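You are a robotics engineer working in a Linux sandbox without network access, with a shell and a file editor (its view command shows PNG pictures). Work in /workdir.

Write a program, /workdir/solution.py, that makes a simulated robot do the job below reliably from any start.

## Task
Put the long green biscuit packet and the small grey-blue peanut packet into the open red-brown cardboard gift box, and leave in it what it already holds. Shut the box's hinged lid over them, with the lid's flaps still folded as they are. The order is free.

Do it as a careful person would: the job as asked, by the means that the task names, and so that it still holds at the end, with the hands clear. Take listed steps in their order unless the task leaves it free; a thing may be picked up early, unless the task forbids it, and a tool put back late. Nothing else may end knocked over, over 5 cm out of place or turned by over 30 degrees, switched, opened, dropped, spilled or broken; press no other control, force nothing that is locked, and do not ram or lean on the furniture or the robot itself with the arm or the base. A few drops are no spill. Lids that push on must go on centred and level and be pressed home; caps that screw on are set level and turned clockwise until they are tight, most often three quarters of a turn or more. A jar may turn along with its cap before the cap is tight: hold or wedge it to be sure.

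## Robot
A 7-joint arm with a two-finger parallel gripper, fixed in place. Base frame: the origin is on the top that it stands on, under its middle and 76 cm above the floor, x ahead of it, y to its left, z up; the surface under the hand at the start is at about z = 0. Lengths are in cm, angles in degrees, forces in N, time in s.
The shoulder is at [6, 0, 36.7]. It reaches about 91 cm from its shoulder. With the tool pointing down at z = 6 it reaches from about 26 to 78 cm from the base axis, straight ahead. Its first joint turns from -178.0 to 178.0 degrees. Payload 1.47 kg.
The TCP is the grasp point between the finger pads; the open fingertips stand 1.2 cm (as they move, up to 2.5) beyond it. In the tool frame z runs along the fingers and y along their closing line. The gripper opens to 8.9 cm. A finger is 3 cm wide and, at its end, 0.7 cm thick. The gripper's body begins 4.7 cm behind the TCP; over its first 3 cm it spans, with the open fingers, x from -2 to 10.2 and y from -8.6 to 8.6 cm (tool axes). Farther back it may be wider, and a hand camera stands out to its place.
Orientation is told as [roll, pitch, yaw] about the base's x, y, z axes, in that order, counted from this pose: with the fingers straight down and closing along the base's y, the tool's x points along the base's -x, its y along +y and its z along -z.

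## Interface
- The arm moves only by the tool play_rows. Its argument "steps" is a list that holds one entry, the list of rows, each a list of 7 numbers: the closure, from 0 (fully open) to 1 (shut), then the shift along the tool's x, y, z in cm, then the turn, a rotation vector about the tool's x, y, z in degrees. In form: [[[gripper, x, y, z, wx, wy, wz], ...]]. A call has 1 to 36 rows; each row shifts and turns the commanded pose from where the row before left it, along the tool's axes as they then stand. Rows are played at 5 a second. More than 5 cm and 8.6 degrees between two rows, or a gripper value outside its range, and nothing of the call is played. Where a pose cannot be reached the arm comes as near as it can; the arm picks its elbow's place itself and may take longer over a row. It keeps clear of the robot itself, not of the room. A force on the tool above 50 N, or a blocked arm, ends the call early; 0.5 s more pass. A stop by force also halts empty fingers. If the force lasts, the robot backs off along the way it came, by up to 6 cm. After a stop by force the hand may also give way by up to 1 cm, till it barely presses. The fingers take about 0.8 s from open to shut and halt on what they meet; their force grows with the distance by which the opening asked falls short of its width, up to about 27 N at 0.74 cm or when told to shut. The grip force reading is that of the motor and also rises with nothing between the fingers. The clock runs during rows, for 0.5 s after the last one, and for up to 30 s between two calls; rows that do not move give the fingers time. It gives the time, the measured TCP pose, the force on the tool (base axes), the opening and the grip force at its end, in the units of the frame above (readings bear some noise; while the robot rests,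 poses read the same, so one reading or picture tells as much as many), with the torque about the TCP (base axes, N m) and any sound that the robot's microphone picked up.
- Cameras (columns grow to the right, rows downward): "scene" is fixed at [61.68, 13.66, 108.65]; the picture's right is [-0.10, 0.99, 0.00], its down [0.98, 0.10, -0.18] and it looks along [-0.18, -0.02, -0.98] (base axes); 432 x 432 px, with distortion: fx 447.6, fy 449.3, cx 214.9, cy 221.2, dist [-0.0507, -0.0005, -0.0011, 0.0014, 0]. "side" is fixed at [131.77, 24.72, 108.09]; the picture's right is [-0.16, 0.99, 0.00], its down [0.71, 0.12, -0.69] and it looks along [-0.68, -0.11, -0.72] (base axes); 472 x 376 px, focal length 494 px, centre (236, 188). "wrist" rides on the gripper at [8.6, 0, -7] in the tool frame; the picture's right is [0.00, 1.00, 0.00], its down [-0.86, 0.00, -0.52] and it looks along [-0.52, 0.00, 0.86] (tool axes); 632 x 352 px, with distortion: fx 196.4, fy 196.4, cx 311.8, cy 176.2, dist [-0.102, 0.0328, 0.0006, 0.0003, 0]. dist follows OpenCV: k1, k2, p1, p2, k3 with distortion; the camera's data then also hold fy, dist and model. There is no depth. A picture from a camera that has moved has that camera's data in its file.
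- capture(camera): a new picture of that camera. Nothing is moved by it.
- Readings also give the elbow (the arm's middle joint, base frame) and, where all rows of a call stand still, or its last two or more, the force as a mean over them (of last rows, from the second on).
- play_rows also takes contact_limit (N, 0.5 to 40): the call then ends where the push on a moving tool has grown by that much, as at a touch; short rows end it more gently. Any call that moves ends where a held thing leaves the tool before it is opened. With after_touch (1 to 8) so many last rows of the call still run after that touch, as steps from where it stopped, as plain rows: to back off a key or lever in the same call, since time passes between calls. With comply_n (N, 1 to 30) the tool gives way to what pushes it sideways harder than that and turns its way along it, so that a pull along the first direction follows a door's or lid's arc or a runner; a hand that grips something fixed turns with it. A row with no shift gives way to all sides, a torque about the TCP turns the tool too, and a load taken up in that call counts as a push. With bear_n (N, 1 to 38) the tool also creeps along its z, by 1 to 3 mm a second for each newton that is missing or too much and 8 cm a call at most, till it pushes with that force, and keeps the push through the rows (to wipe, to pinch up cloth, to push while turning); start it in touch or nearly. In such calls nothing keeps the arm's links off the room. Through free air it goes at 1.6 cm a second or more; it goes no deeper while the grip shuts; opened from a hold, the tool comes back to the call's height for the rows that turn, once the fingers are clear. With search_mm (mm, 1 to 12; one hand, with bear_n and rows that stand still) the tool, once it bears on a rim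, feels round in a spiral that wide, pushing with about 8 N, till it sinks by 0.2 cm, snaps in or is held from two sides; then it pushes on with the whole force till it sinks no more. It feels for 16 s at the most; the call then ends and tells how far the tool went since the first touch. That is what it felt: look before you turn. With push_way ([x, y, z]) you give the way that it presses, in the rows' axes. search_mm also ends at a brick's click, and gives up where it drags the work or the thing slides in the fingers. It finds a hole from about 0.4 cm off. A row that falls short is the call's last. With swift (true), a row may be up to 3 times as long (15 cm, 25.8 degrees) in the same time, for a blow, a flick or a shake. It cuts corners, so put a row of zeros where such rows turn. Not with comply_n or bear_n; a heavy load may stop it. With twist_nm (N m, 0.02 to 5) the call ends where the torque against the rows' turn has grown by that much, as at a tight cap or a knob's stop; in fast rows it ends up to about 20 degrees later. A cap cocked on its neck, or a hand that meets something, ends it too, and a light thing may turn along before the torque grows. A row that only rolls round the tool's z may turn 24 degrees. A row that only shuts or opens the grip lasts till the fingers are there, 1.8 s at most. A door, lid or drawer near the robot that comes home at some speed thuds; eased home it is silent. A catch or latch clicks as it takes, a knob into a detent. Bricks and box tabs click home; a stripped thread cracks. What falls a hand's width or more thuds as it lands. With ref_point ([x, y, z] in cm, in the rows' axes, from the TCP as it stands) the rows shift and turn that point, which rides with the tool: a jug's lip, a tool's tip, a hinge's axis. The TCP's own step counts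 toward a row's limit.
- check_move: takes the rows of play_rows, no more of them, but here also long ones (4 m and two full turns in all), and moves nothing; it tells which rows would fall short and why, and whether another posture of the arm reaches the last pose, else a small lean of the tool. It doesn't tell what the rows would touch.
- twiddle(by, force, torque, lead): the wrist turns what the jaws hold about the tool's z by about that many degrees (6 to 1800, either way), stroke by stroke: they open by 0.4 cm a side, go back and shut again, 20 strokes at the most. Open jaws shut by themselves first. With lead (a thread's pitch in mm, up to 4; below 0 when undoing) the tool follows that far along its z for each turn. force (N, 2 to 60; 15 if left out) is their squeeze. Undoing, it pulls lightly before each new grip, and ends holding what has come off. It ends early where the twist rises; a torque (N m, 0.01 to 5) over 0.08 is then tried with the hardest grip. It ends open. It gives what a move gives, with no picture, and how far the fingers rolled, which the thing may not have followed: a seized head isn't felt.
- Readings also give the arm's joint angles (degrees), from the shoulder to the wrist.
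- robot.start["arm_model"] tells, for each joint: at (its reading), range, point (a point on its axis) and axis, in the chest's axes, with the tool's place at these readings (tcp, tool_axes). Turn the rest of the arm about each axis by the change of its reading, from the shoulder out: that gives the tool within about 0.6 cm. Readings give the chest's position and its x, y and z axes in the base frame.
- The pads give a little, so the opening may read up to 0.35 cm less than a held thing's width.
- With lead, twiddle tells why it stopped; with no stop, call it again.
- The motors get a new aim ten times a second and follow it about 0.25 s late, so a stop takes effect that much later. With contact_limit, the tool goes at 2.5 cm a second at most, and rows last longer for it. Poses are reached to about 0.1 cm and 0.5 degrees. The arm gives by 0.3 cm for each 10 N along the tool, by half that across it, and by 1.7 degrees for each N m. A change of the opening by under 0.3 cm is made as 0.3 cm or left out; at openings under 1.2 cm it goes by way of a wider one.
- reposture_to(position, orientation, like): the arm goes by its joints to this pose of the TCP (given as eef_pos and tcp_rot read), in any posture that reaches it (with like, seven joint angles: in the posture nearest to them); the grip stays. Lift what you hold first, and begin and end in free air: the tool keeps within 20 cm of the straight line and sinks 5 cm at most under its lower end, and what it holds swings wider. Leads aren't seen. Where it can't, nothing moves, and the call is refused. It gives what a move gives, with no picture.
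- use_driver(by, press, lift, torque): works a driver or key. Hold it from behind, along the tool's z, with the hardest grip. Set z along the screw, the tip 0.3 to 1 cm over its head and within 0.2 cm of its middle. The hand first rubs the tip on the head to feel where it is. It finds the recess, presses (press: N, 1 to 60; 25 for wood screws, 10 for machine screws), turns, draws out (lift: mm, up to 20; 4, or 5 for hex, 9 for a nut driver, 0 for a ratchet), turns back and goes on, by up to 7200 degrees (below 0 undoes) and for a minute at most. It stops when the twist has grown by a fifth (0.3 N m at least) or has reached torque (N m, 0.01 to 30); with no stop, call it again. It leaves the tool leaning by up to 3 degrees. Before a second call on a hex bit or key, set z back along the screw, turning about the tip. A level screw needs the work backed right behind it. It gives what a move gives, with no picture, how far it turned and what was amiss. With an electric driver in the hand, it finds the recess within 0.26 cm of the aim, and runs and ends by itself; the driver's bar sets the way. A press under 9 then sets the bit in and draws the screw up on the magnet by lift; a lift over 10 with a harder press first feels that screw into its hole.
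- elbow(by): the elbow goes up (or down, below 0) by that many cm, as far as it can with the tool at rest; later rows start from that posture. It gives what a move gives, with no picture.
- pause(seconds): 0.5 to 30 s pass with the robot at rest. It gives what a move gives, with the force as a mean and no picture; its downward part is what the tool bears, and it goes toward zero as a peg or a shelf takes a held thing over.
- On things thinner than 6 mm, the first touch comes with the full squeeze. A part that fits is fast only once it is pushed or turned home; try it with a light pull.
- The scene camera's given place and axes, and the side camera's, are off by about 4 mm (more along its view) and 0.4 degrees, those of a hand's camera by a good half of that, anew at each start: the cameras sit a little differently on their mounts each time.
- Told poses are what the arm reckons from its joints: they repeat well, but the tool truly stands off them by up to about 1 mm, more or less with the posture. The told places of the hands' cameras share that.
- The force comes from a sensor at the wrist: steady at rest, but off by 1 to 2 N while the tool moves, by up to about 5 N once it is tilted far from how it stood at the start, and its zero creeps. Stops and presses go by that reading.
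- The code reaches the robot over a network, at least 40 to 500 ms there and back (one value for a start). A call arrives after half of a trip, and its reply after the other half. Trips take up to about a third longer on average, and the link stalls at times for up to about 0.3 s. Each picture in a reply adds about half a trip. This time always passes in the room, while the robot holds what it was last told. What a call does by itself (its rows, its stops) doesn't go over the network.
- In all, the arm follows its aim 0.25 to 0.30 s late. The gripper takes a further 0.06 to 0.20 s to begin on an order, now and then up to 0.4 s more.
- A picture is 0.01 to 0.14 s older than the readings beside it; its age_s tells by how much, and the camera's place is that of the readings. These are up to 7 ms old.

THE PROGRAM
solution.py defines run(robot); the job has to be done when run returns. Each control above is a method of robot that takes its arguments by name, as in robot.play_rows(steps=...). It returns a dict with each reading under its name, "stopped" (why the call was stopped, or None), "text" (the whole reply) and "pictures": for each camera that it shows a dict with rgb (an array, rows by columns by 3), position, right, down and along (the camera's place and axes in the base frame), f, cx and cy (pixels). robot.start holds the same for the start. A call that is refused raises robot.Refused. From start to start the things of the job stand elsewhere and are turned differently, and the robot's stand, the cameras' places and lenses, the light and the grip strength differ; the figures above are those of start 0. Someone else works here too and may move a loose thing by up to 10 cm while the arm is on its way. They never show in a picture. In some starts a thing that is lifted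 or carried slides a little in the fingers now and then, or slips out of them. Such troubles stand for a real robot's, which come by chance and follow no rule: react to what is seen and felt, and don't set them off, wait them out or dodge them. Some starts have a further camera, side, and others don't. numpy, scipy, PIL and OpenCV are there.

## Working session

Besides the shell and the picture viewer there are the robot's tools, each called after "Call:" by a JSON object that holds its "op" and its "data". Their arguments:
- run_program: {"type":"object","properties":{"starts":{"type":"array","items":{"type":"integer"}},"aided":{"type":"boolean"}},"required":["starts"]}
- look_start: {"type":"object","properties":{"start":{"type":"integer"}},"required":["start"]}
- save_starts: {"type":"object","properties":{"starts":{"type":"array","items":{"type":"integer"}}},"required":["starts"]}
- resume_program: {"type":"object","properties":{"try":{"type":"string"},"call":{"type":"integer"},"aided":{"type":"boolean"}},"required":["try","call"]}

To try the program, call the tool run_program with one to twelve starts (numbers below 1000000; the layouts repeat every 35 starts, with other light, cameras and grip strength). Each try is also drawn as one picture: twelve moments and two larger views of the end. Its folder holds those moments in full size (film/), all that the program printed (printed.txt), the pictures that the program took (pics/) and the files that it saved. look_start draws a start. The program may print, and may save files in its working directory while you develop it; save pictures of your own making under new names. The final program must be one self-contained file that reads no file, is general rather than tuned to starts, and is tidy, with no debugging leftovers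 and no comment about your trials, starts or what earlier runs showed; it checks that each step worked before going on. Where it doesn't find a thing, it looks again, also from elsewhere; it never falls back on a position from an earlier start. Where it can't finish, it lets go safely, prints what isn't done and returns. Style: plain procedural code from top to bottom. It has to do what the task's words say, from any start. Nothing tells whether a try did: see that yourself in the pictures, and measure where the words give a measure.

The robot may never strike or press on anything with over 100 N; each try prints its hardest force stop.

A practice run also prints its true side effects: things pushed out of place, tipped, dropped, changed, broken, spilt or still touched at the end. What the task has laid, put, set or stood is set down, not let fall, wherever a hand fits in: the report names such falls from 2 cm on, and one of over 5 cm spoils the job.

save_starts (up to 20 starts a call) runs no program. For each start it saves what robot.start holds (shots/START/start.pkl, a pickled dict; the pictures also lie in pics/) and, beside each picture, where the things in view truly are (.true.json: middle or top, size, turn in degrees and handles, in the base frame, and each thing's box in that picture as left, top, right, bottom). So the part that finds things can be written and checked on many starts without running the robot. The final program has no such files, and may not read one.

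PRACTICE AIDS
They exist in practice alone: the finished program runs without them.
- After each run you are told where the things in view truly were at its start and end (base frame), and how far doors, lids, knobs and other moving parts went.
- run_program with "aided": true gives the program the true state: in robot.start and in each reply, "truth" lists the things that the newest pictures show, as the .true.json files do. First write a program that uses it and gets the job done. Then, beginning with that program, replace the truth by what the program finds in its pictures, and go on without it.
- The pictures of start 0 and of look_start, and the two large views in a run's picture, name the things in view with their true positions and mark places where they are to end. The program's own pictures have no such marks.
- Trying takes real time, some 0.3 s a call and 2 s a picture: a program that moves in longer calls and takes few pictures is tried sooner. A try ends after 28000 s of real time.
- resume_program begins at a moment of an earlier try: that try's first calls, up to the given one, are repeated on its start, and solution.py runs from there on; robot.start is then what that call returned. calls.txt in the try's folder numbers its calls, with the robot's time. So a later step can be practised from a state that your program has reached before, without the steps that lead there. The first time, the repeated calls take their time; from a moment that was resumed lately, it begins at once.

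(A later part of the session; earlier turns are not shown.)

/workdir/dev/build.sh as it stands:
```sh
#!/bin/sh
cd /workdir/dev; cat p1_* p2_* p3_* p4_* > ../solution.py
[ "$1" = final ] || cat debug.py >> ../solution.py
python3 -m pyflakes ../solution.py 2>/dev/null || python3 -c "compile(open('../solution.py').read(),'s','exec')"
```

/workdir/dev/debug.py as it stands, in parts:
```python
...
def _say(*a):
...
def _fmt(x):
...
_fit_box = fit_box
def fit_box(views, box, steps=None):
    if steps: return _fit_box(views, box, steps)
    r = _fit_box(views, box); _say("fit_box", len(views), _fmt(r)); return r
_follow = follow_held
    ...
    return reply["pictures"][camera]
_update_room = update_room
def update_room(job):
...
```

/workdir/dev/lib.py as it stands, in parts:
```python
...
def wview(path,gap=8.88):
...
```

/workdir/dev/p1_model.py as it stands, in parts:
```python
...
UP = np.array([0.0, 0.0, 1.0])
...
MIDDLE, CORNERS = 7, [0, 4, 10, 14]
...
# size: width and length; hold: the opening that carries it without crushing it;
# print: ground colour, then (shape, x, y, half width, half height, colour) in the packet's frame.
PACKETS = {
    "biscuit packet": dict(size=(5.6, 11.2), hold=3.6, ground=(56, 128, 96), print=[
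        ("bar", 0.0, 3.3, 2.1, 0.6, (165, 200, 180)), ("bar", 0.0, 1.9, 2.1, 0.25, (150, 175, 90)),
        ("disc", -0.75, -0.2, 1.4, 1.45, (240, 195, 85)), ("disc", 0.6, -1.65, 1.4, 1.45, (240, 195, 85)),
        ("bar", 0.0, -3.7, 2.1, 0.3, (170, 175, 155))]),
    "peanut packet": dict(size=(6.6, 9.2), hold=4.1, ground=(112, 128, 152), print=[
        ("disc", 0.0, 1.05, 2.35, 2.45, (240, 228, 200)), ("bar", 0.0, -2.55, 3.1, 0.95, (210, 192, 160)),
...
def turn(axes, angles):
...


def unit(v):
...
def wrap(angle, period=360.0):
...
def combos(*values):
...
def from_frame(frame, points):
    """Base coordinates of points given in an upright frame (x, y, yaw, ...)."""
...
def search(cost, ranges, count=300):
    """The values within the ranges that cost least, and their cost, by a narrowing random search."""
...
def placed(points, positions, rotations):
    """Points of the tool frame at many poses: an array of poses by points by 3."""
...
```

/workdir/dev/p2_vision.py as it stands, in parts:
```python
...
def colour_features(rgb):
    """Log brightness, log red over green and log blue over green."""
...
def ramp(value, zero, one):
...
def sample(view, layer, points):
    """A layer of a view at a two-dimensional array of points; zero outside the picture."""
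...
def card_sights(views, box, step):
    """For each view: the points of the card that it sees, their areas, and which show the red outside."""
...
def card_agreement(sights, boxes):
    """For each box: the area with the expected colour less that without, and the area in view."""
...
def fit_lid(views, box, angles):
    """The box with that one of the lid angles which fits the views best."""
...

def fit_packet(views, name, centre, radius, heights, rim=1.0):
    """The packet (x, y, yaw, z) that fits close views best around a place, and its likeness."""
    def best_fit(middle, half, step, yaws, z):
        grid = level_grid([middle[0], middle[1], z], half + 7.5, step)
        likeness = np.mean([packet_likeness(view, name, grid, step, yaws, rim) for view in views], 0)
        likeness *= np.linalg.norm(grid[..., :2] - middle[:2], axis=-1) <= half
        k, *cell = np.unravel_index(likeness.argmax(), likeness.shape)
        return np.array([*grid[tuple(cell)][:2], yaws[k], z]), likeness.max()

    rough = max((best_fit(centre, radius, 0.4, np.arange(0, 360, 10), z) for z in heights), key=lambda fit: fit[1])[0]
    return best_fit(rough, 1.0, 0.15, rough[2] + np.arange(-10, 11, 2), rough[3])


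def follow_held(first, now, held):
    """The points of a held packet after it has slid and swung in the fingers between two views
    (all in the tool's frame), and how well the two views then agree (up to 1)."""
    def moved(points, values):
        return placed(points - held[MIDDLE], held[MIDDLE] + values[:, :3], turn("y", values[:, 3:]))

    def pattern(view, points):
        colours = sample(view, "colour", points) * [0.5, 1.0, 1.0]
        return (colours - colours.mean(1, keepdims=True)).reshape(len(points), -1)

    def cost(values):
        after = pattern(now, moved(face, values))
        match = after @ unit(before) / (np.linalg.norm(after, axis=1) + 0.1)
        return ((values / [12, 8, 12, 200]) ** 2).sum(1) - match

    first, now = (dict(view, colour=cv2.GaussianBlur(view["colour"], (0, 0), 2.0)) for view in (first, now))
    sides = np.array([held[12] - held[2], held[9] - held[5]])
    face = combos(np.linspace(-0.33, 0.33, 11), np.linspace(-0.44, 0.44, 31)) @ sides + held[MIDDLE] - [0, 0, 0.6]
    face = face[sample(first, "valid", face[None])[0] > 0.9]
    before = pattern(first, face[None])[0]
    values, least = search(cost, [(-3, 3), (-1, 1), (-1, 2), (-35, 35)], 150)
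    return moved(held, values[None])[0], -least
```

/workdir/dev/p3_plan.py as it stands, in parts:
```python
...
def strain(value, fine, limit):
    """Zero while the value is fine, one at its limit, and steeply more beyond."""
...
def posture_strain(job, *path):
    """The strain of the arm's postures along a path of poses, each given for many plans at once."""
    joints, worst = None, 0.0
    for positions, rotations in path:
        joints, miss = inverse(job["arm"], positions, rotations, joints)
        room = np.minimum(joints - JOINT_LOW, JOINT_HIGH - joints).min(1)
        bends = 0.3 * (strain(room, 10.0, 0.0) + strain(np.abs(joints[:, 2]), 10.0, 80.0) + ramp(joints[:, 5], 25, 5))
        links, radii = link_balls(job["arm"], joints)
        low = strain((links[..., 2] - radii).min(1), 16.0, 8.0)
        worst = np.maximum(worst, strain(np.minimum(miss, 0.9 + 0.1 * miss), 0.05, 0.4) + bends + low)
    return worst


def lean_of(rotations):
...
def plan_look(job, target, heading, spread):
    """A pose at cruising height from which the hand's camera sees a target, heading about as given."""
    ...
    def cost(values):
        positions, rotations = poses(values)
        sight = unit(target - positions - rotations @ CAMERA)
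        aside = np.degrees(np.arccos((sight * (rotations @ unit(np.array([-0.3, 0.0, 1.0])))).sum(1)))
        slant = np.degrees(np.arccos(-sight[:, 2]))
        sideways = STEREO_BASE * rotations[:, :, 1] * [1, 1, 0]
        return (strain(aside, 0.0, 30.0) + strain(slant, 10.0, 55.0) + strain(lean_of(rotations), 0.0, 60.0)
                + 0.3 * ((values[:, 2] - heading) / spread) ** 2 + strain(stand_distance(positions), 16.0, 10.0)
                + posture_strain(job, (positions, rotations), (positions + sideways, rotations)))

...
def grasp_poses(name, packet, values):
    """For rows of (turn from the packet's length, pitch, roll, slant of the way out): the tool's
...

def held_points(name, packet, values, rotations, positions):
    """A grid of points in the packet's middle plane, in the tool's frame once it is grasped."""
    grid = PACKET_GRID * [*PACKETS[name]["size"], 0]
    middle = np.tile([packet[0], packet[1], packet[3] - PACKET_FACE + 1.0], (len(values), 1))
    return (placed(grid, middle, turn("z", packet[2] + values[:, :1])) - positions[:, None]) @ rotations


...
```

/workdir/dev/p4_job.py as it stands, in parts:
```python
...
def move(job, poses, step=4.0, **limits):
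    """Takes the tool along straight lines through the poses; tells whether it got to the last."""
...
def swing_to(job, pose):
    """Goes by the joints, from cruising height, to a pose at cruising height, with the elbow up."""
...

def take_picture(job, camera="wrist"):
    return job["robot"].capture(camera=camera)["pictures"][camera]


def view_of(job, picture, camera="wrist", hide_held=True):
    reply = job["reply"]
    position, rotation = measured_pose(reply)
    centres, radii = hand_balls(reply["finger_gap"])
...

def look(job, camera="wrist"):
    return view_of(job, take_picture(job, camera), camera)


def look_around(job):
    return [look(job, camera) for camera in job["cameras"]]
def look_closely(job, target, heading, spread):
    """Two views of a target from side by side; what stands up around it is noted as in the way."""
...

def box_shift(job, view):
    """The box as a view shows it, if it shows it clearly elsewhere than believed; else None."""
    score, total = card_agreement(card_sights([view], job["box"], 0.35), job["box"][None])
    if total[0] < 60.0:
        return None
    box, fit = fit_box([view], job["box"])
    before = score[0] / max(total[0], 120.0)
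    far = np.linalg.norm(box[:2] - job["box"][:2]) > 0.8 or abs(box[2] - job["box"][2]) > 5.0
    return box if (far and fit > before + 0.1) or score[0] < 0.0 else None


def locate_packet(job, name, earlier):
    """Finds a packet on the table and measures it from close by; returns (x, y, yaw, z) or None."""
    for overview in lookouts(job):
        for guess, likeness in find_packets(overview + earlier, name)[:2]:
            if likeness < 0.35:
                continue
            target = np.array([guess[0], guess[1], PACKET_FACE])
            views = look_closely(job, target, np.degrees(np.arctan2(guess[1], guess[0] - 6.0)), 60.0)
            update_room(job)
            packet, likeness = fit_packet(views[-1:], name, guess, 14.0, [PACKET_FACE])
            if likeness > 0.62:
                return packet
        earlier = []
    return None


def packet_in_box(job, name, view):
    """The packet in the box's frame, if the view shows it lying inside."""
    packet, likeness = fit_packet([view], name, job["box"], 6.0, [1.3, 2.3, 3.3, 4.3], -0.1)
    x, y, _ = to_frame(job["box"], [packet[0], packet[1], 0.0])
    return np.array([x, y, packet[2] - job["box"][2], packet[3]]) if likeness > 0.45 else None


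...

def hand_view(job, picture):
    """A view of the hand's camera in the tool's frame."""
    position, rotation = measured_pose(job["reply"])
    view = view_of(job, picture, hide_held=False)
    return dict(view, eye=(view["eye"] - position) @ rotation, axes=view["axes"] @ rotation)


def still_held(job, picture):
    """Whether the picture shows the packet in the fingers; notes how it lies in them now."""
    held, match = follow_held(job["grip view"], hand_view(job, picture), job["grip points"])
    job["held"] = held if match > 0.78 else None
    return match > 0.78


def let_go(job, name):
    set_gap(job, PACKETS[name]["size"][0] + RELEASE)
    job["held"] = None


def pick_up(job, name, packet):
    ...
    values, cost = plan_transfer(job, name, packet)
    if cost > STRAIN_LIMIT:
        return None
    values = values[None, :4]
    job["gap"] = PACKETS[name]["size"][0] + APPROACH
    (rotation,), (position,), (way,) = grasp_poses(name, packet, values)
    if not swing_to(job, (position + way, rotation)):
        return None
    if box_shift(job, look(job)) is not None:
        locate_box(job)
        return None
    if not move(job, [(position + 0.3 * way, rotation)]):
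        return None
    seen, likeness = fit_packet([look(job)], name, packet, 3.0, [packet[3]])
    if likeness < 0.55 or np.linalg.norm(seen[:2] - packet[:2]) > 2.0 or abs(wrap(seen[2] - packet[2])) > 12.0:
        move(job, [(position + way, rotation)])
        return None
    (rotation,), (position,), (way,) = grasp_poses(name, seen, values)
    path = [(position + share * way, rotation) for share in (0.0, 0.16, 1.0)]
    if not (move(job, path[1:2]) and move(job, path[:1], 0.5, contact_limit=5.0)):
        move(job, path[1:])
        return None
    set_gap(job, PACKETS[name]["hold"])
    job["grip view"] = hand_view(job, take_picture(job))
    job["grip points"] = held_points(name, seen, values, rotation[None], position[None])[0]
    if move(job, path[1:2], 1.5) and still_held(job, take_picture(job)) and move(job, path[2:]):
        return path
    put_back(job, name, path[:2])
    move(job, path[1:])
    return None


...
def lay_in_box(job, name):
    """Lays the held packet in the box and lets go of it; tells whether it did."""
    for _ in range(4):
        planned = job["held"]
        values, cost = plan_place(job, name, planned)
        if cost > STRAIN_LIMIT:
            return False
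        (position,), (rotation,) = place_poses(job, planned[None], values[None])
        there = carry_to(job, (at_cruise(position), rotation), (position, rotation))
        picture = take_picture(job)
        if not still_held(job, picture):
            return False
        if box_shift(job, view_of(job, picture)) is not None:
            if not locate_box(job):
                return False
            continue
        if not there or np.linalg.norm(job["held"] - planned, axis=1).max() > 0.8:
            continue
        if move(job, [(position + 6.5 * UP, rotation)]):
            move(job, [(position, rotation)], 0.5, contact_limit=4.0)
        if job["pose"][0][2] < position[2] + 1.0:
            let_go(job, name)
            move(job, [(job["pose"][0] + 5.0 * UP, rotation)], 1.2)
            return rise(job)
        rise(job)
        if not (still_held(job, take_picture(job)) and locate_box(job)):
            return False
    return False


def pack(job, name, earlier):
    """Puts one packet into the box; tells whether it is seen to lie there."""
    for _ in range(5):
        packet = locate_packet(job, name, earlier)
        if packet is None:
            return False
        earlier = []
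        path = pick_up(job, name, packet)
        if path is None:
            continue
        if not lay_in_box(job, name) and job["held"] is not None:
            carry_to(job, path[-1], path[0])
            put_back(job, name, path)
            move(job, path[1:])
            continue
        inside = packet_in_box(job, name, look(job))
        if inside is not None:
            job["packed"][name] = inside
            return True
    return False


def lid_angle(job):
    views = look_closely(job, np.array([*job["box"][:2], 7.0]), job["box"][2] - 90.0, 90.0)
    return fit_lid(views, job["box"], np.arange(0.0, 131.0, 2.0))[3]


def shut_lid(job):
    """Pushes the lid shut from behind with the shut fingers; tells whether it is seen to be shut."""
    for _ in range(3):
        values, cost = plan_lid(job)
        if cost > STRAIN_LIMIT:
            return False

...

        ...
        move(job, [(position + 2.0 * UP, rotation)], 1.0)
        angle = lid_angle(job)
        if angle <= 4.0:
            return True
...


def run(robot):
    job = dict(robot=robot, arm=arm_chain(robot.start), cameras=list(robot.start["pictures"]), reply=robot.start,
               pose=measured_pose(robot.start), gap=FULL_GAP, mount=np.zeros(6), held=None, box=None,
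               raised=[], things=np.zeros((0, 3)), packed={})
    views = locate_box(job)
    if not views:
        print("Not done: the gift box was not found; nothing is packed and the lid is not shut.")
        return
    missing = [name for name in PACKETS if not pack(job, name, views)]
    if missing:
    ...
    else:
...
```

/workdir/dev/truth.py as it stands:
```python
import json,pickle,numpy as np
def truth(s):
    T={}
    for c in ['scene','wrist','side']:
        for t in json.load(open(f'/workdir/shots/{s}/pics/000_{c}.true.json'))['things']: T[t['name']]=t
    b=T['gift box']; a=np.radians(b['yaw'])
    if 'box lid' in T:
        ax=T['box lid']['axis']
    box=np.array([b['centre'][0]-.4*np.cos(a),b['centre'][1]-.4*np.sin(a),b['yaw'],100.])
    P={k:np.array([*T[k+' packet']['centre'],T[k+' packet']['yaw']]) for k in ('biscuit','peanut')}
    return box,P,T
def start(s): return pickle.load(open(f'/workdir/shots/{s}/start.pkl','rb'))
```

View /workdir/pics/a.png

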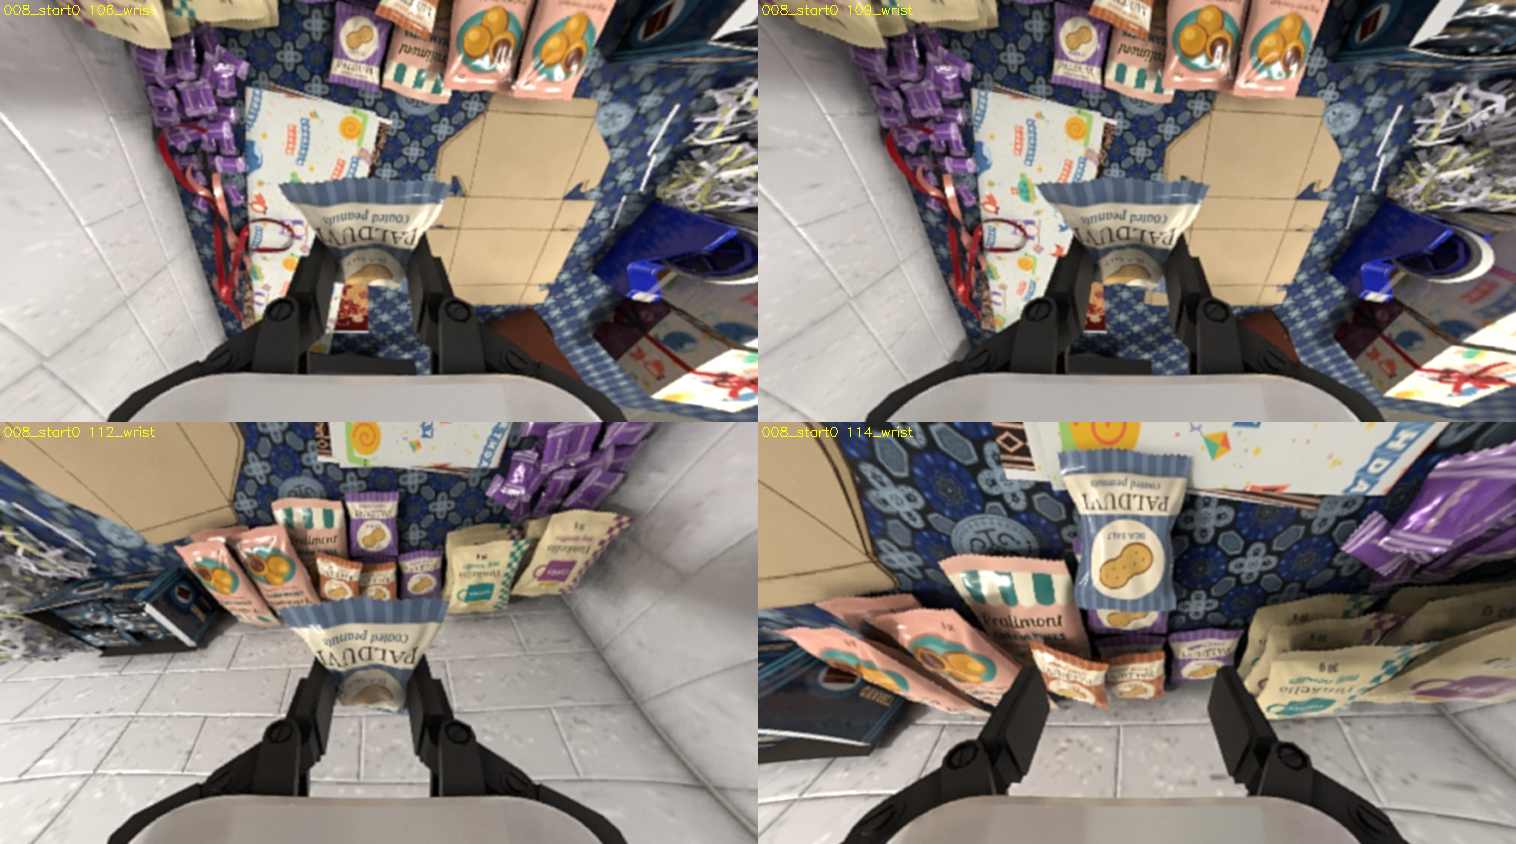

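```bash
cd /workdir/dev && python3 - <<'E'
s=open('p2_vision.py').read()
def rep(a,b):
    global s
    assert a in s, a
    s=s.replace(a,b)
a=s.index("def follow_held")
s=s[:a]+'''def follow_held(first, now, held):
    """The points of a held packet after it has slid and swung in the fingers between two views
    (all in the tool's frame), and how well its print then agrees between the two (up to 1)."""
    def detail(view):
        colour = cv2.GaussianBlur(view["colour"], (0, 0), 1.6)
        colour -= cv2.GaussianBlur(colour, (0, 0), 7.0)
        return dict(view, colour=np.tanh(colour * np.float32([4.0, 8.0, 8.0])))

    def moved(points, values):
        return placed(points - held[MIDDLE], held[MIDDLE] + values[:, :3], turn("y", values[:, 3:]))

    def cost(values):
        after = sample(now, "colour", moved(face, values)).reshape(len(values), -1)
        match = after @ unit(before) / (np.linalg.norm(after, axis=1) + 0.1)
        return ((values / [10, 6, 8, 150]) ** 2).sum(1) - match

    first, now = detail(first), detail(now)
    across, along = held[12] - held[2], held[9] - held[5]
    spots = combos(np.linspace(-0.33, 0.33, 17), np.linspace(-0.05, 0.47, 29))
    face = spots @ [across, along * np.sign(along[0])] + held[MIDDLE] - np.outer(1.0 - 1.8 * spots[:, 1], UP)
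    face = face[sample(first, "valid", face[None])[0] > 0.9]
    before = sample(first, "colour", face[None]).ravel()
    values, least = search(cost, [(-2.5, 2.5), (-0.8, 0.8), (-0.8, 1.6), (-30, 30)], 250)
    return moved(held, values[None])[0], -least
'''
rep('''def fit_packet(views''','''def ground_match(view, name, packet):
    """How near the colour of a packet's ground is to that of the one asked for (0 to 1)."""
    width, length = PACKETS[name]["size"]
    ends = combos(np.linspace(-0.38, 0.38, 9) * width, np.array([-0.45, -0.42, 0.42, 0.45]) * length, [packet[3]])
    seen = np.median(sample(view, "colour", from_frame(packet, ends)[None])[0], 0)
    return ramp(np.linalg.norm((seen - colour_features(np.array(PACKETS[name]["ground"])))[1:]), 0.55, 0.3)


def fit_packet(views''')
open('p2_vision.py','w').write(s)
E
cat > t6.py <<'E'
from lib import *
import time
def tv(f,g):
    v=wview(f'../runs/{f}_wrist.png',g); return dict(v,eye=(v['eye']-v['p'])@v['R'],axes=v['axes']@v['R'])
A,B='006_start0/pics/','008_start0/pics/'
for n,pit,fs in (('biscuit',0,[(A+'018',3.4),(A+'004',8),(A+'008',4.8),(A+'028',2.9)]),('peanut',0,[(A+'071',4.4),(A+'056',8),(A+'061',5.6),(A+'081',3.6)]),
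   ('biscuit',-15,[(B+'031',3.6),(B+'033',3.6),(B+'038',3.6),(B+'046',6),(B+'026',7)]),('peanut',-16,[(B+'064',4),(B+'066',4),(B+'072',4),(B+'106',4),(B+'112',4),(B+'114',8),(B+'117',8),(B+'059',8)])):
  name=n+' packet'; pk=np.array([0,0,0,1.3]); g=np.array([[0,pit,0,0.]]); held=held_points(name,pk,g,*grasp_poses(name,pk,g)[:2])[0]
  ref=tv(*fs[0])
  for f,g in fs[1:]:
    t=time.time(); h,q=follow_held(ref,tv(f,g),held); print(n,f,g,h[7]-held[7],(h[9]-h[5]-held[9]+held[5])[2].round(1),round(q,2),round(time.time()-t,1))
for f,n,c in ((B+'021','biscuit',[39.6,3]),(B+'026','biscuit',[39.6,3]),(B+'054','peanut',[76,-1.6]),(B+'059','peanut',[76,-1.6]),(B+'109','peanut',[-2.3,76.6]),(B+'114','peanut',[-3,71.7]),(B+'046','biscuit',[40,23]),(B+'112','peanut',[-2.3,76.6])):
    v=wview(f'../runs/{f}_wrist.png',4); name=n+' packet'; p,q=fit_packet([v],name,np.array(c),2,[1.3]); w,l=PACKETS[name]['size']
    ends = combos(np.linspace(-0.38, 0.38, 9) * w, np.array([-0.45, -0.42, 0.42, 0.45]) * l, [1.3])
    print(f,n,q,ground_match(v,name,p),np.median(sample(v, "colour", from_frame(p, ends)[None])[0], 0),colour_features(np.array(PACKETS[name]["ground"])))
E
python3 t6.py
```

```text
biscuit 006_start0/pics/004 8 [ 1.51 -0.01  1.6 ] 4.6 0.31 0.2
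biscuit 006_start0/pics/008 4.8 [-0.08 -0.05  0.27] 0.0 0.94 0.2
biscuit 006_start0/pics/028 2.9 [-0.1  -0.01 -0.12] 0.1 0.91 0.2
peanut 006_start0/pics/056 8 [ 1.35  0.15 -0.08] 3.5 0.25 0.2
peanut 006_start0/pics/061 5.6 [ 0.19  0.07 -0.06] -0.5 0.92 0.2
peanut 006_start0/pics/081 3.6 [ 0.04 -0.01 -0.04] 0.1 0.96 0.2
biscuit 008_start0/pics/033 3.6 [ 0.01 -0.03  0.07] -0.0 0.97 0.2
biscuit 008_start0/pics/038 3.6 [-0.05 -0.    0.12] 0.1 0.84 0.2
biscuit 008_start0/pics/046 6 [0.87 0.18 1.23] -2.3 0.16 0.2
biscuit 008_start0/pics/026 7 [-0.38 -0.25 -0.33] -1.0 0.16 0.2
peanut 008_start0/pics/066 4 [0.07 0.04 0.31] 0.1 0.78 0.2
peanut 008_start0/pics/072 4 [-0.17 -0.02  0.57] 0.7 0.45 0.2
peanut 008_start0/pics/106 4 [-0.3   0.    0.83] 0.6 0.64 0.2
peanut 008_start0/pics/112 4 [-0.28  0.01  0.91] 0.7 0.58 0.2
peanut 008_start0/pics/114 8 [-0.7   0.32 -0.52] -4.1 0.2 0.3
peanut 008_start0/pics/117 8 [-0.24  0.18  0.82] 1.3 0.28 0.3
peanut 008_start0/pics/059 8 [ 0.45  0.53 -0.78] -2.4 0.19 0.2
008_start0/pics/021 biscuit 0.8567074 1.0 [ 4.37 -0.68 -0.19] [ 4.53 -0.79 -0.28]
008_start0/pics/026 biscuit 0.8078663 0.59333456 [ 4.59 -0.4  -0.18] [ 4.53 -0.79 -0.28]
008_start0/pics/054 peanut 0.88963026 1.0 [ 4.77 -0.11  0.11] [ 4.9  -0.13  0.17]
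008_start0/pics/059 peanut 0.8430629 1.0 [ 4.64 -0.11  0.08] [ 4.9  -0.13  0.17]
008_start0/pics/109 peanut 0.6437737 0.79978526 [4.66 0.22 0.21] [ 4.9  -0.13  0.17]
008_start0/pics/114 peanut 0.59645504 1.0 [ 5.09 -0.04  0.02] [ 4.9  -0.13  0.17]
008_start0/pics/046 biscuit 0.5703553 1.0 [ 4.3  -0.63 -0.24] [ 4.53 -0.79 -0.28]
008_start0/pics/112 peanut 0.52807266 0.3659234 [4.6  0.27 0.4 ] [ 4.9  -0.13  0.17]
```

```bash
cd /workdir/dev && python3 - <<'E'
def rep(a,b):
    global s
    assert a in s, a
    s=s.replace(a,b)
s=open('p1_model.py').read()
rep("hold=3.6, ground","hold=3.6, redness=-0.2, ground"); rep("hold=4.1, ground","hold=4.1, redness=0.07, ground")
rep("""# print: ground colour, then (shape""","""# redness: the most red over green (as a logarithm) that its ground shows; print: (shape""")
open('p1_model.py','w').write(s)
s=open('p2_vision.py').read()
a=s.index("def ground_match"); b=s.index("def fit_packet")
s=s[:a]+'''def right_colour(view, name, packet):
    """Whether the packet's ground has the colour asked for: others of its make differ only in that."""
    ends = combos(np.linspace(-0.38, 0.38, 9), [-0.45, -0.42, 0.42, 0.45], [1]) * [*PACKETS[name]["size"], packet[3]]
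    return np.median(sample(view, "colour", from_frame(packet, ends)[None])[0, :, 1]) < PACKETS[name]["redness"]


'''+s[b:]
open('p2_vision.py','w').write(s)
s=open('p3_plan.py').read()
rep("strain(slant, 10.0, 55.0) + strain(lean_of(rotations), 0.0, 60.0)","strain(slant, 0.0, 40.0) + strain(lean_of(rotations), 0.0, 70.0)")
rep("""        bends = 0.3 * (strain(room, 10.0, 0.0) + strain(np.abs(joints[:, 2]), 10.0, 80.0) + ramp(joints[:, 5], 25, 5))
""","""        bends = 0.3 * (strain(room, 10.0, 0.0) + strain(joints[:, 1], -30.0, -70.0)
                       + strain(np.abs(joints[:, 2]), 10.0, 80.0) + ramp(joints[:, 5], 25.0, 5.0))
""")
open('p3_plan.py','w').write(s)
s=open('p4_job.py').read()
rep("""    if total[0] < 60.0:
        return None
    box, fit = fit_box([view], job["box"])
    before = score[0] / max(total[0], 120.0)
    far = np.linalg.norm(box[:2] - job["box"][:2]) > 0.8 or abs(box[2] - job["box"][2]) > 5.0
    return box if (far and fit > before + 0.1) or score[0] < 0.0 else None
""","""    if total[0] < 30.0:
        return False
    box, fit = fit_box([view], job["box"])
    gain = (fit * max(total[0], 120.0) - score[0]) / total[0]
    far = np.linalg.norm(box[:2] - job["box"][:2]) > 0.8 or abs(box[2] - job["box"][2]) > 5.0
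    return (far and gain > 0.12) or score[0] < 0.0
""")
rep('''def box_shift(job, view):
    """The box as a view shows it, if it shows it clearly elsewhere than believed; else None."""''','''def box_moved(job, view):
    """Whether a view shows that the box is not where it was measured."""''')
s=s.replace("box_shift(job, look(job)) is not None","box_moved(job, look(job))").replace("box_shift(job, view_of(job, picture)) is not None","box_moved(job, view_of(job, picture))")
rep("            if likeness > 0.62:","            if likeness > 0.62 and right_colour(views[-1], name, packet):")
a=s.index("def still_held"); b=s.index("def let_go")
s=s[:a]+'''def still_held(job):
    """Whether the packet is seen in the fingers; notes how it lies in them. Where the light on it
    has changed too much to tell, the hand swings a little: only a held thing stays put in the picture."""
    view = hand_view(job)
    held, match = follow_held(job["grip view"], view, job["grip points"])
    if match > 0.6:
        job["held"] = held
        return True
    position, rotation = job["pose"]
    held = job["grip points"] if job["held"] is None else job["held"]
    move(job, [(position, rotation @ turn("x", 9.0))])
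    swung, match = follow_held(view, hand_view(job), held)
    move(job, [(position, rotation)])
    job["held"] = held if match > 0.7 and np.linalg.norm(swung[MIDDLE] - held[MIDDLE]) < 0.5 else None
    return job["held"] is not None


'''+s[b:]
rep("def hand_view(job, picture):","def hand_view(job):")
rep("    view = view_of(job, picture, hide_held=False)","    view = look(job, hide_held=False)")
rep("hand_view(job, take_picture(job))","hand_view(job)")
s=s.replace("still_held(job, take_picture(job))","still_held(job)")
rep("""        picture = take_picture(job)
        if not still_held(job, picture):""","""        if not still_held(job):""")
rep("box_moved(job, view_of(job, picture))","box_moved(job, look(job))")
rep('''def take_picture(job, camera="wrist"):
    return job["robot"].capture(camera=camera)["pictures"][camera]


def view_of(job, picture, camera="wrist", hide_held=True):
    reply = job["reply"]
''','''def look(job, camera="wrist", hide_held=True):
    picture, reply = job["robot"].capture(camera=camera)["pictures"][camera], job["reply"]
''')
rep('''def look(job, camera="wrist"):
    return view_of(job, take_picture(job, camera), camera)


''','')
rep("""    if likeness < 0.55 or np.linalg.norm(seen[:2] - packet[:2]) > 2.0 or abs(wrap(seen[2] - packet[2])) > 12.0:
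        move(job, [(position + way, rotation)])
        return None
    (rotation,), (position,), (way,) = grasp_poses(name, seen, values)
    path = [(position + share * way, rotation) for share in (0.0, 0.16, 1.0)]
    if not (move(job, path[1:2]) and move(job, path[:1], 0.5, contact_limit=5.0)):""","""    path = [(position + share * way, rotation) for share in (0.0, 0.16, 1.0)]
    there = likeness > 0.5 and np.linalg.norm(seen[:2] - packet[:2]) < 1.3 and abs(wrap(seen[2] - packet[2])) < 9.0
    if not (there and move(job, path[:1], 0.5, contact_limit=5.0)):""")
rep("held_points(name, seen, values","held_points(name, packet, values")
rep("move(job, [(position + 0.3 * way, rotation)])","move(job, [(position + 0.26 * way, rotation)])")
rep("        inside = packet_in_box(job, name, look(job))\n","        inside = packet_in_box(job, name)\n")
rep('''def packet_in_box(job, name, view):
    """The packet in the box's frame, if the view shows it lying inside."""
''','''def look_at_box(job):
    """A view from above the box, with the hand turned as little as may be."""
    heading = np.degrees(np.arctan2(job["pose"][1][1, 0], job["pose"][1][0, 0]))
    swing_to(job, plan_look(job, np.array([*job["box"][:2], 4.0]), heading, 60.0))
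    return look(job)


def packet_in_box(job, name):
    """The packet in the box's frame, if it is seen to lie inside."""
    view = look_at_box(job)
''')
rep('''def lid_angle(job):
    views = look_closely(job, np.array([*job["box"][:2], 7.0]), job["box"][2] - 90.0, 90.0)
    return fit_lid(views, job["box"], np.arange(0.0, 131.0, 2.0))[3]


''','')
rep("        angle = lid_angle(job)\n",'        angle = fit_lid([look_at_box(job)], job["box"], np.arange(0.0, 131.0, 2.0))[3]\n')
open('p4_job.py','w').write(s)
s=open('debug.py').read()
s=s.replace("box_shift","box_moved right_colour")
a=s.index("def take_picture"); b=s.index("_update_room = ")
s=s[:a]+s[b:]
rep("""def run(robot):
""","""def run(robot):
    capture = robot.capture; last = [None]
    def traced(camera):
        reply = capture(camera=camera)
        o = [f"{t['name'][:4]} {t['centre']} {t.get('yaw')} t{t.get('tilt')} {t.get('foot_top_z')}" for t in reply.get("truth", []) if t["name"] in ("biscuit packet", "peanut packet", "gift box")][:3]
        _say("  pic", camera, *([] if o == last[0] else o)); last[0] = o
        return reply
    robot.capture = traced
""")
rep("""    r = _fit_box(views, box); _say("fit_box", len(views), _fmt(r)); return r""","""    r = _fit_box(views, box); a, t = card_agreement(card_sights(views, box, .35), box[None]); _say("fit_box", len(views), _fmt(r), f"before {a[0]:.0f}/{t[0]:.0f} after {r[1] * max(t[0], 120):.0f}"); return r""")
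open('debug.py','w').write(s)
E
./build.sh
```

```text
(no output)
```

Call:
{"op": "run_program", "data": {"starts": [0,1,3,20], "aided": true}}

```text
start 0: the program ran to its end; ended at 446 s after 247 calls; force stops 0; side effects: none; picture: runs/009_start0/film.png
truly, at the start (base frame, cm): biscuit packet middle [39.6, 3.0, 1.0], turned -84.0 degrees; gift box middle [37.4, 21.3, 3.2], turned 35.0 degrees; peanut packet middle [76.1, -1.6, 1.0], turned -102.0 degrees; box lid middle [32.4, 27.7, 13.0], turned to -10.0 degrees (shut 90.0, open -90.0); box tuck flap middle [32.5, 27.6, 19.7], turned to 102.0 degrees (shut 90.0, open 0.0); box left lid wing middle [26.5, 21.0, 13.0], turned to 88.0 degrees (shut 90.0, open 0.0)
truly, at the end (base frame, cm): biscuit packet middle [39.4, 22.7, 1.1]; gift box middle [37.4, 21.3, 3.2], turned 35.0 degrees; peanut packet middle [38.6, 22.6, 2.8]; box lid middle [37.1, 21.2, 6.4], turned to 90.0 degrees (shut 90.0, open -90.0); box left lid wing middle [29.8, 16.5, 4.4], turned to 88.0 degrees (shut 90.0, open 0.0); box right lid wing middle [43.9, 26.5, 4.4], turned to 88.0 degrees (shut 90.0, open 0.0); box tuck flap middle [40.9, 15.8, 5.1], turned to 102.0 degrees (shut 90.0, open 0.0); wafer bar middle [32.0, 17.4, 2.5], turned 35.0 degrees; handful of shredded paper middle [33.8, 18.8, 0.9], turned 35.0 degrees; lower blank right front tab middle [37.7, 35.4, 0.1], turned to -0.0 degrees (shut 90.0, open 0.0); upper blank right front tab middle [39.1, 35.9, 0.2], turned to -0.0 degrees (shut 90.0, open 0.0); upper blank front wall middle [27.4, 35.4, 0.2], turned to 0.0 degrees (shut 90.0, open 0.0); lower blank front wall middle [26.0, 35.2, 0.1], turned to 0.0 degrees (shut 90.0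, open 0.0); upper blank left front tab middle [15.8, 34.2, 0.2], turned to 0.0 degrees (shut 90.0, open 0.0); piece of tape middle [52.8, 45.9, 7.6], turned -8.0 degrees; lower blank right wall middle [37.5, 45.6, 0.1], turned to 0.0 degrees (shut 90.0, open 0.0)
truly, parts that move: box lid turns from 90 (shut) to -90 (open) degrees: -10 at the start, -10 to 90 on the way, 90 at the end; box tuck flap turns from 90 (shut) to 0 (open) degrees: 102 at the start, 102 to 102 on the way, 102 at the end; box left lid wing turns from 90 (shut) to 0 (open) degrees: 88 at the start, 88 to 88 on the way, 88 at the end; box right lid wing turns from 90 (shut) to 0 (open) degrees: 88 at the start, 88 to 88 on the way, 88 at the end; upper blank right front tab turns from 90 (shut) to 0 (open) degrees: -0 at the start, -0 to -0 on the way, -0 at the end; upper blank front wall turns from 90 (shut) to 0 (open) degrees: 0 at the start, 0 to 0 on the way, 0 at the end; lower blank right wall turns from 90 (shut) to 0 (open) degrees: 0 at the start, 0 to 0 on the way, 0 at the end; upper blank right wall turns from 90 (shut) to 0 (open) degrees: 0 at the start, 0 to 0 on the way, 0 at the end
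failed move 441.1 stopped in row 20: the force on the tool changed by as much as was asked; the commanded po
Done: both packets are in the box and its lid is shut.
cpu 117

start 1: the program ran to its end; ended at 178 s after 99 calls; force stops 0; side effects: none; picture: runs/009_start1/film.png
truly, at the start (base frame, cm): biscuit packet middle [81.1, 5.4, 1.0], turned -150.0 degrees; gift box middle [72.8, -16.1, 3.2], turned 138.0 degrees; peanut packet middle [25.9, 6.2, 1.0], turned -21.0 degrees; box lid middle [67.7, -22.4, 13.0], turned to -10.0 degrees (shut 90.0, open -90.0); box right lid wing middle [62.6, -15.1, 13.0], turned to 88.0 degrees (shut 90.0, open 0.0)
truly, at the end (base frame, cm): biscuit packet middle [71.1, -14.4, 1.1]; gift box middle [72.8, -16.1, 3.2], turned 138.0 degrees; peanut packet middle [71.7, -15.1, 2.9]; box lid middle [73.0, -16.4, 6.4], turned to 90.0 degrees (shut 90.0, open -90.0); box right lid wing middle [66.3, -10.9, 4.4], turned to 88.0 degrees (shut 90.0, open 0.0); box tuck flap middle [77.4, -11.5, 5.1], turned to 102.0 degrees (shut 90.0, open 0.0); box left lid wing middle [79.3, -22.4, 4.4], turned to 88.0 degrees (shut 90.0, open 0.0); wafer bar middle [77.8, -20.5, 2.5], turned 138.0 degrees; handful of shredded paper middle [76.1, -19.0, 0.9], turned 138.0 degrees; upper blank front wall middle [72.6, -35.4, 0.2], turned to 0.0 degrees (shut 90.0, open 0.0); lower blank front wall middle [74.0, -35.2, 0.1], turned to 0.0 degrees (shut 90.0, open 0.0); upper blank right front tab middle [60.9, -36.0, 0.2], turned to -0.0 degrees (shut 90.0, open 0.0); upper blank left front tab middle [84.2, -34.3, 0.2], turned to 0.0 degrees (shut 90.0, open 0.0); lower blank left front tab middle [85.7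, -34.4, 0.1], turned to 0.0 degrees (shut 90.0, open 0.0); flat box blank middle [73.3, -45.3, 0.2], turned -176.0 degrees; lower blank right wall middle [62.5, -45.6, 0.1], turned to 0.0 degrees (shut 90.0, open 0.0)
truly, parts that move: box lid turns from 90 (shut) to -90 (open) degrees: -10 at the start, -10 to 90 on the way, 90 at the end; box right lid wing turns from 90 (shut) to 0 (open) degrees: 88 at the start, 88 to 88 on the way, 88 at the end; box tuck flap turns from 90 (shut) to 0 (open) degrees: 102 at the start, 102 to 102 on the way, 102 at the end; box left lid wing turns from 90 (shut) to 0 (open) degrees: 88 at the start, 88 to 88 on the way, 88 at the end; upper blank front wall turns from 90 (shut) to 0 (open) degrees: 0 at the start, 0 to 0 on the way, 0 at the end; lower blank front wall turns from 90 (shut) to 0 (open) degrees: 0 at the start, 0 to 0 on the way, 0 at the end; lower blank right front tab turns from 90 (shut) to 0 (open) degrees: -0 at the start, -0 to -0 on the way, -0 at the end; upper blank right front tab turns from 90 (shut) to 0 (open) degrees: -0 at the start, -0 to -0 on the way, -0 at the end
failed move 171.9 stopped in row 20: the force on the tool changed by as much as was asked; the commanded po
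Done: both packets are in the box and its lid is shut.
cpu 49

start 3: the program ran to its end; ended at 360 s after 191 calls; force stops 0; side effects: none; picture: runs/009_start3/film.png
truly, at the start (base frame, cm): biscuit packet middle [44.8, -50.5, 1.0], turned 43.0 degrees; gift box middle [38.3, -71.6, 3.2], turned -32.0 degrees; peanut packet middle [20.4, -11.8, 1.0], turned 151.0 degrees; box lid middle [42.3, -64.5, 13.0], turned to -10.1 degrees (shut 90.0, open -90.0); gift with a red bow middle [-0.2, -43.6, 10.0], turned 136.0 degrees; gift with a pink bow middle [-14.0, -57.1, 10.0], turned 134.0 degrees; maroon gift middle [-0.1, -43.8, 3.2], turned 134.0 degrees; gift with a pink knot middle [-13.8, -57.2, 3.2], turned 135.0 degrees; tape roll middle [-6.5, -71.5, 7.8], turned to -0.0 degrees (shut 0.0, open 360.0); tape dispenser middle [-3.5, -69.2, 4.5], turned 127.0 degrees
truly, at the end (base frame, cm): biscuit packet middle [39.3, -74.2, 1.8]; gift box middle [38.3, -71.6, 3.2], turned -32.0 degrees; peanut packet middle [19.9, -7.6, 0.8]; box lid middle [42.3, -64.5, 13.0], turned to -10.3 degrees (shut 90.0, open -90.0); box tuck flap middle [42.3, -64.5, 19.6], turned to 102.0 degrees (shut 90.0, open 0.0); box left lid wing middle [33.9, -61.5, 13.0], turned to 88.0 degrees (shut 90.0, open 0.0); box right lid wing middle [48.6, -70.8, 13.0], turned to 88.0 degrees (shut 90.0, open 0.0); wafer bar middle [32.6, -68.0, 2.6], turned -32.0 degrees; handful of shredded paper middle [34.5, -69.3, 1.0], turned -32.0 degrees; upper blank front wall middle [26.3, -76.3, 0.2], turned to 0.1 degrees (shut 90.0, open 0.0); lower blank right front tab middle [19.0, -69.0, 0.1], turned to 0.0 degrees (shut 90.0, open 0.0); upper blank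 right front tab middle [17.6, -68.5, 0.2], turned to -0.0 degrees (shut 90.0, open 0.0); upper blank left front tab middle [35.4, -83.8, 0.2], turned to 0.0 degrees (shut 90.0, open 0.0); lower blank left front tab middle [36.3, -84.9, 0.1], turned to 0.1 degrees (shut 90.0, open 0.0); flat box blank middle [19.8, -83.9, 0.2], turned 139.0 degrees; upper blank right wall middle [10.8, -76.1, 0.2], turned to 0.0 degrees (shut 90.0, open 0.0)
truly, parts that move: box lid turns from 90 (shut) to -90 (open) degrees: -10.1 at the start, -10.3 to -10.1 on the way, -10.3 at the end; tape roll turns from 0 (shut) to 360 (open) degrees: -0 at the start, -0 to -0 on the way, -0 at the end; box tuck flap turns from 90 (shut) to 0 (open) degrees: 102 at the start, 102 to 102 on the way, 102 at the end; box left lid wing turns from 90 (shut) to 0 (open) degrees: 88 at the start, 88 to 88 on the way, 88 at the end; box right lid wing turns from 90 (shut) to 0 (open) degrees: 88 at the start, 88 to 88 on the way, 88 at the end; lower blank front wall turns from 90 (shut) to 0 (open) degrees: -0 at the start, -0 to -0 on the way, -0 at the end; upper blank front wall turns from 90 (shut) to 0 (open) degrees: 0.1 at the start, 0.1 to 0.1 on the way, 0.1 at the end; upper blank left front tab turns from 90 (shut) to 0 (open) degrees: 0 at the start, 0 to 0 on the way, 0 at the end
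failed move 56.0 None
failed move 257.2 None
failed move 305.3 stopped in row 10: the force on the tool changed by as much as was asked; the commanded po
Not done: the peanut packet could not be put into the box; its lid is left open.
cpu 101

start 20: the program ran to its end; ended at 308 s after 187 calls; force stops 0; side effects: none; picture: runs/009_start20/film.png
truly, at the start (base frame, cm): biscuit packet middle [48.7, -42.5, 1.0], turned -170.0 degrees; gift box middle [9.1, -40.5, 3.2], turned 162.0 degrees; peanut packet middle [11.1, -17.7, 1.0], turned -96.0 degrees; box lid middle [7.0, -48.3, 13.0], turned to -10.0 degrees (shut 90.0, open -90.0); box left lid wing middle [15.9, -49.0, 13.0], turned to 88.0 degrees (shut 90.0, open 0.0); box tuck flap middle [7.0, -48.2, 19.7], turned to 102.0 degrees (shut 90.0, open 0.0); wafer bar middle [15.5, -42.5, 2.5], turned 162.0 degrees; box right lid wing middle [-0.7, -43.6, 13.0], turned to 88.0 degrees (shut 90.0, open 0.0); handful of shredded paper middle [13.3, -41.8, 0.9], turned 162.0 degrees
truly, at the end (base frame, cm): biscuit packet middle [8.3, -38.4, 1.8]; gift box middle [9.1, -40.5, 3.2], turned 162.0 degrees; peanut packet middle [17.6, -18.8, 0.8]; box lid middle [7.0, -48.3, 13.0], turned to -10.0 degrees (shut 90.0, open -90.0); box tuck flap middle [7.0, -48.2, 19.7], turned to 102.0 degrees (shut 90.0, open 0.0); box left lid wing middle [15.9, -49.0, 13.0], turned to 88.0 degrees (shut 90.0, open 0.0); box right lid wing middle [-0.7, -43.6, 13.0], turned to 88.0 degrees (shut 90.0, open 0.0); wafer bar middle [15.5, -42.5, 2.5], turned 162.0 degrees; handful of shredded paper middle [13.3, -41.8, 0.9], turned 162.0 degrees; lower blank right front tab middle [4.9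, -54.9, 0.1], turned to -0.0 degrees (shut 90.0, open 0.0); upper blank right front tab middle [3.5, -54.3, 0.2], turned to -0.0 degrees (shut 90.0, open 0.0); upper blank front wall middle [12.2, -62.2, 0.2], turned to 0.0 degrees (shut 90.0, open 0.0); lower blank front wall middle [13.3, -63.0, 0.1], turned to 0.0 degrees (shut 90.0, open 0.0); piece of tape middle [-13.2, -51.7, 7.6], turned 127.0 degrees; gift with a red bow middle [-14.4, -29.5, 10.0], turned 136.0 degrees; lower blank right wall middle [-2.2, -62.3, 0.1], turned to 0.0 degrees (shut 90.0, open 0.0)
truly, parts that move: box lid turns from 90 (shut) to -90 (open) degrees: -10 at the start, -10 to -10 on the way, -10 at the end; box left lid wing turns from 90 (shut) to 0 (open) degrees: 88 at the start, 88 to 88 on the way, 88 at the end; box tuck flap turns from 90 (shut) to 0 (open) degrees: 102 at the start, 102 to 102 on the way, 102 at the end; box right lid wing turns from 90 (shut) to 0 (open) degrees: 88 at the start, 88 to 88 on the way, 88 at the end; upper blank right front tab turns from 90 (shut) to 0 (open) degrees: -0 at the start, -0 to -0 on the way, -0 at the end; lower blank right front tab turns from 90 (shut) to 0 (open) degrees: -0 at the start, -0 to -0 on the way, -0 at the end; upper blank right wall turns from 90 (shut) to 0 (open) degrees: 0 at the start, 0 to 0 on the way, 0 at the end; upper blank front wall turns from 90 (shut) to 0 (open) degrees: 0 at the start, 0 to 0 on the way, 0 at the end
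Not done: the biscuit packet and the peanut packet could not be put into the box; its lid is left open.
cpu 87
```

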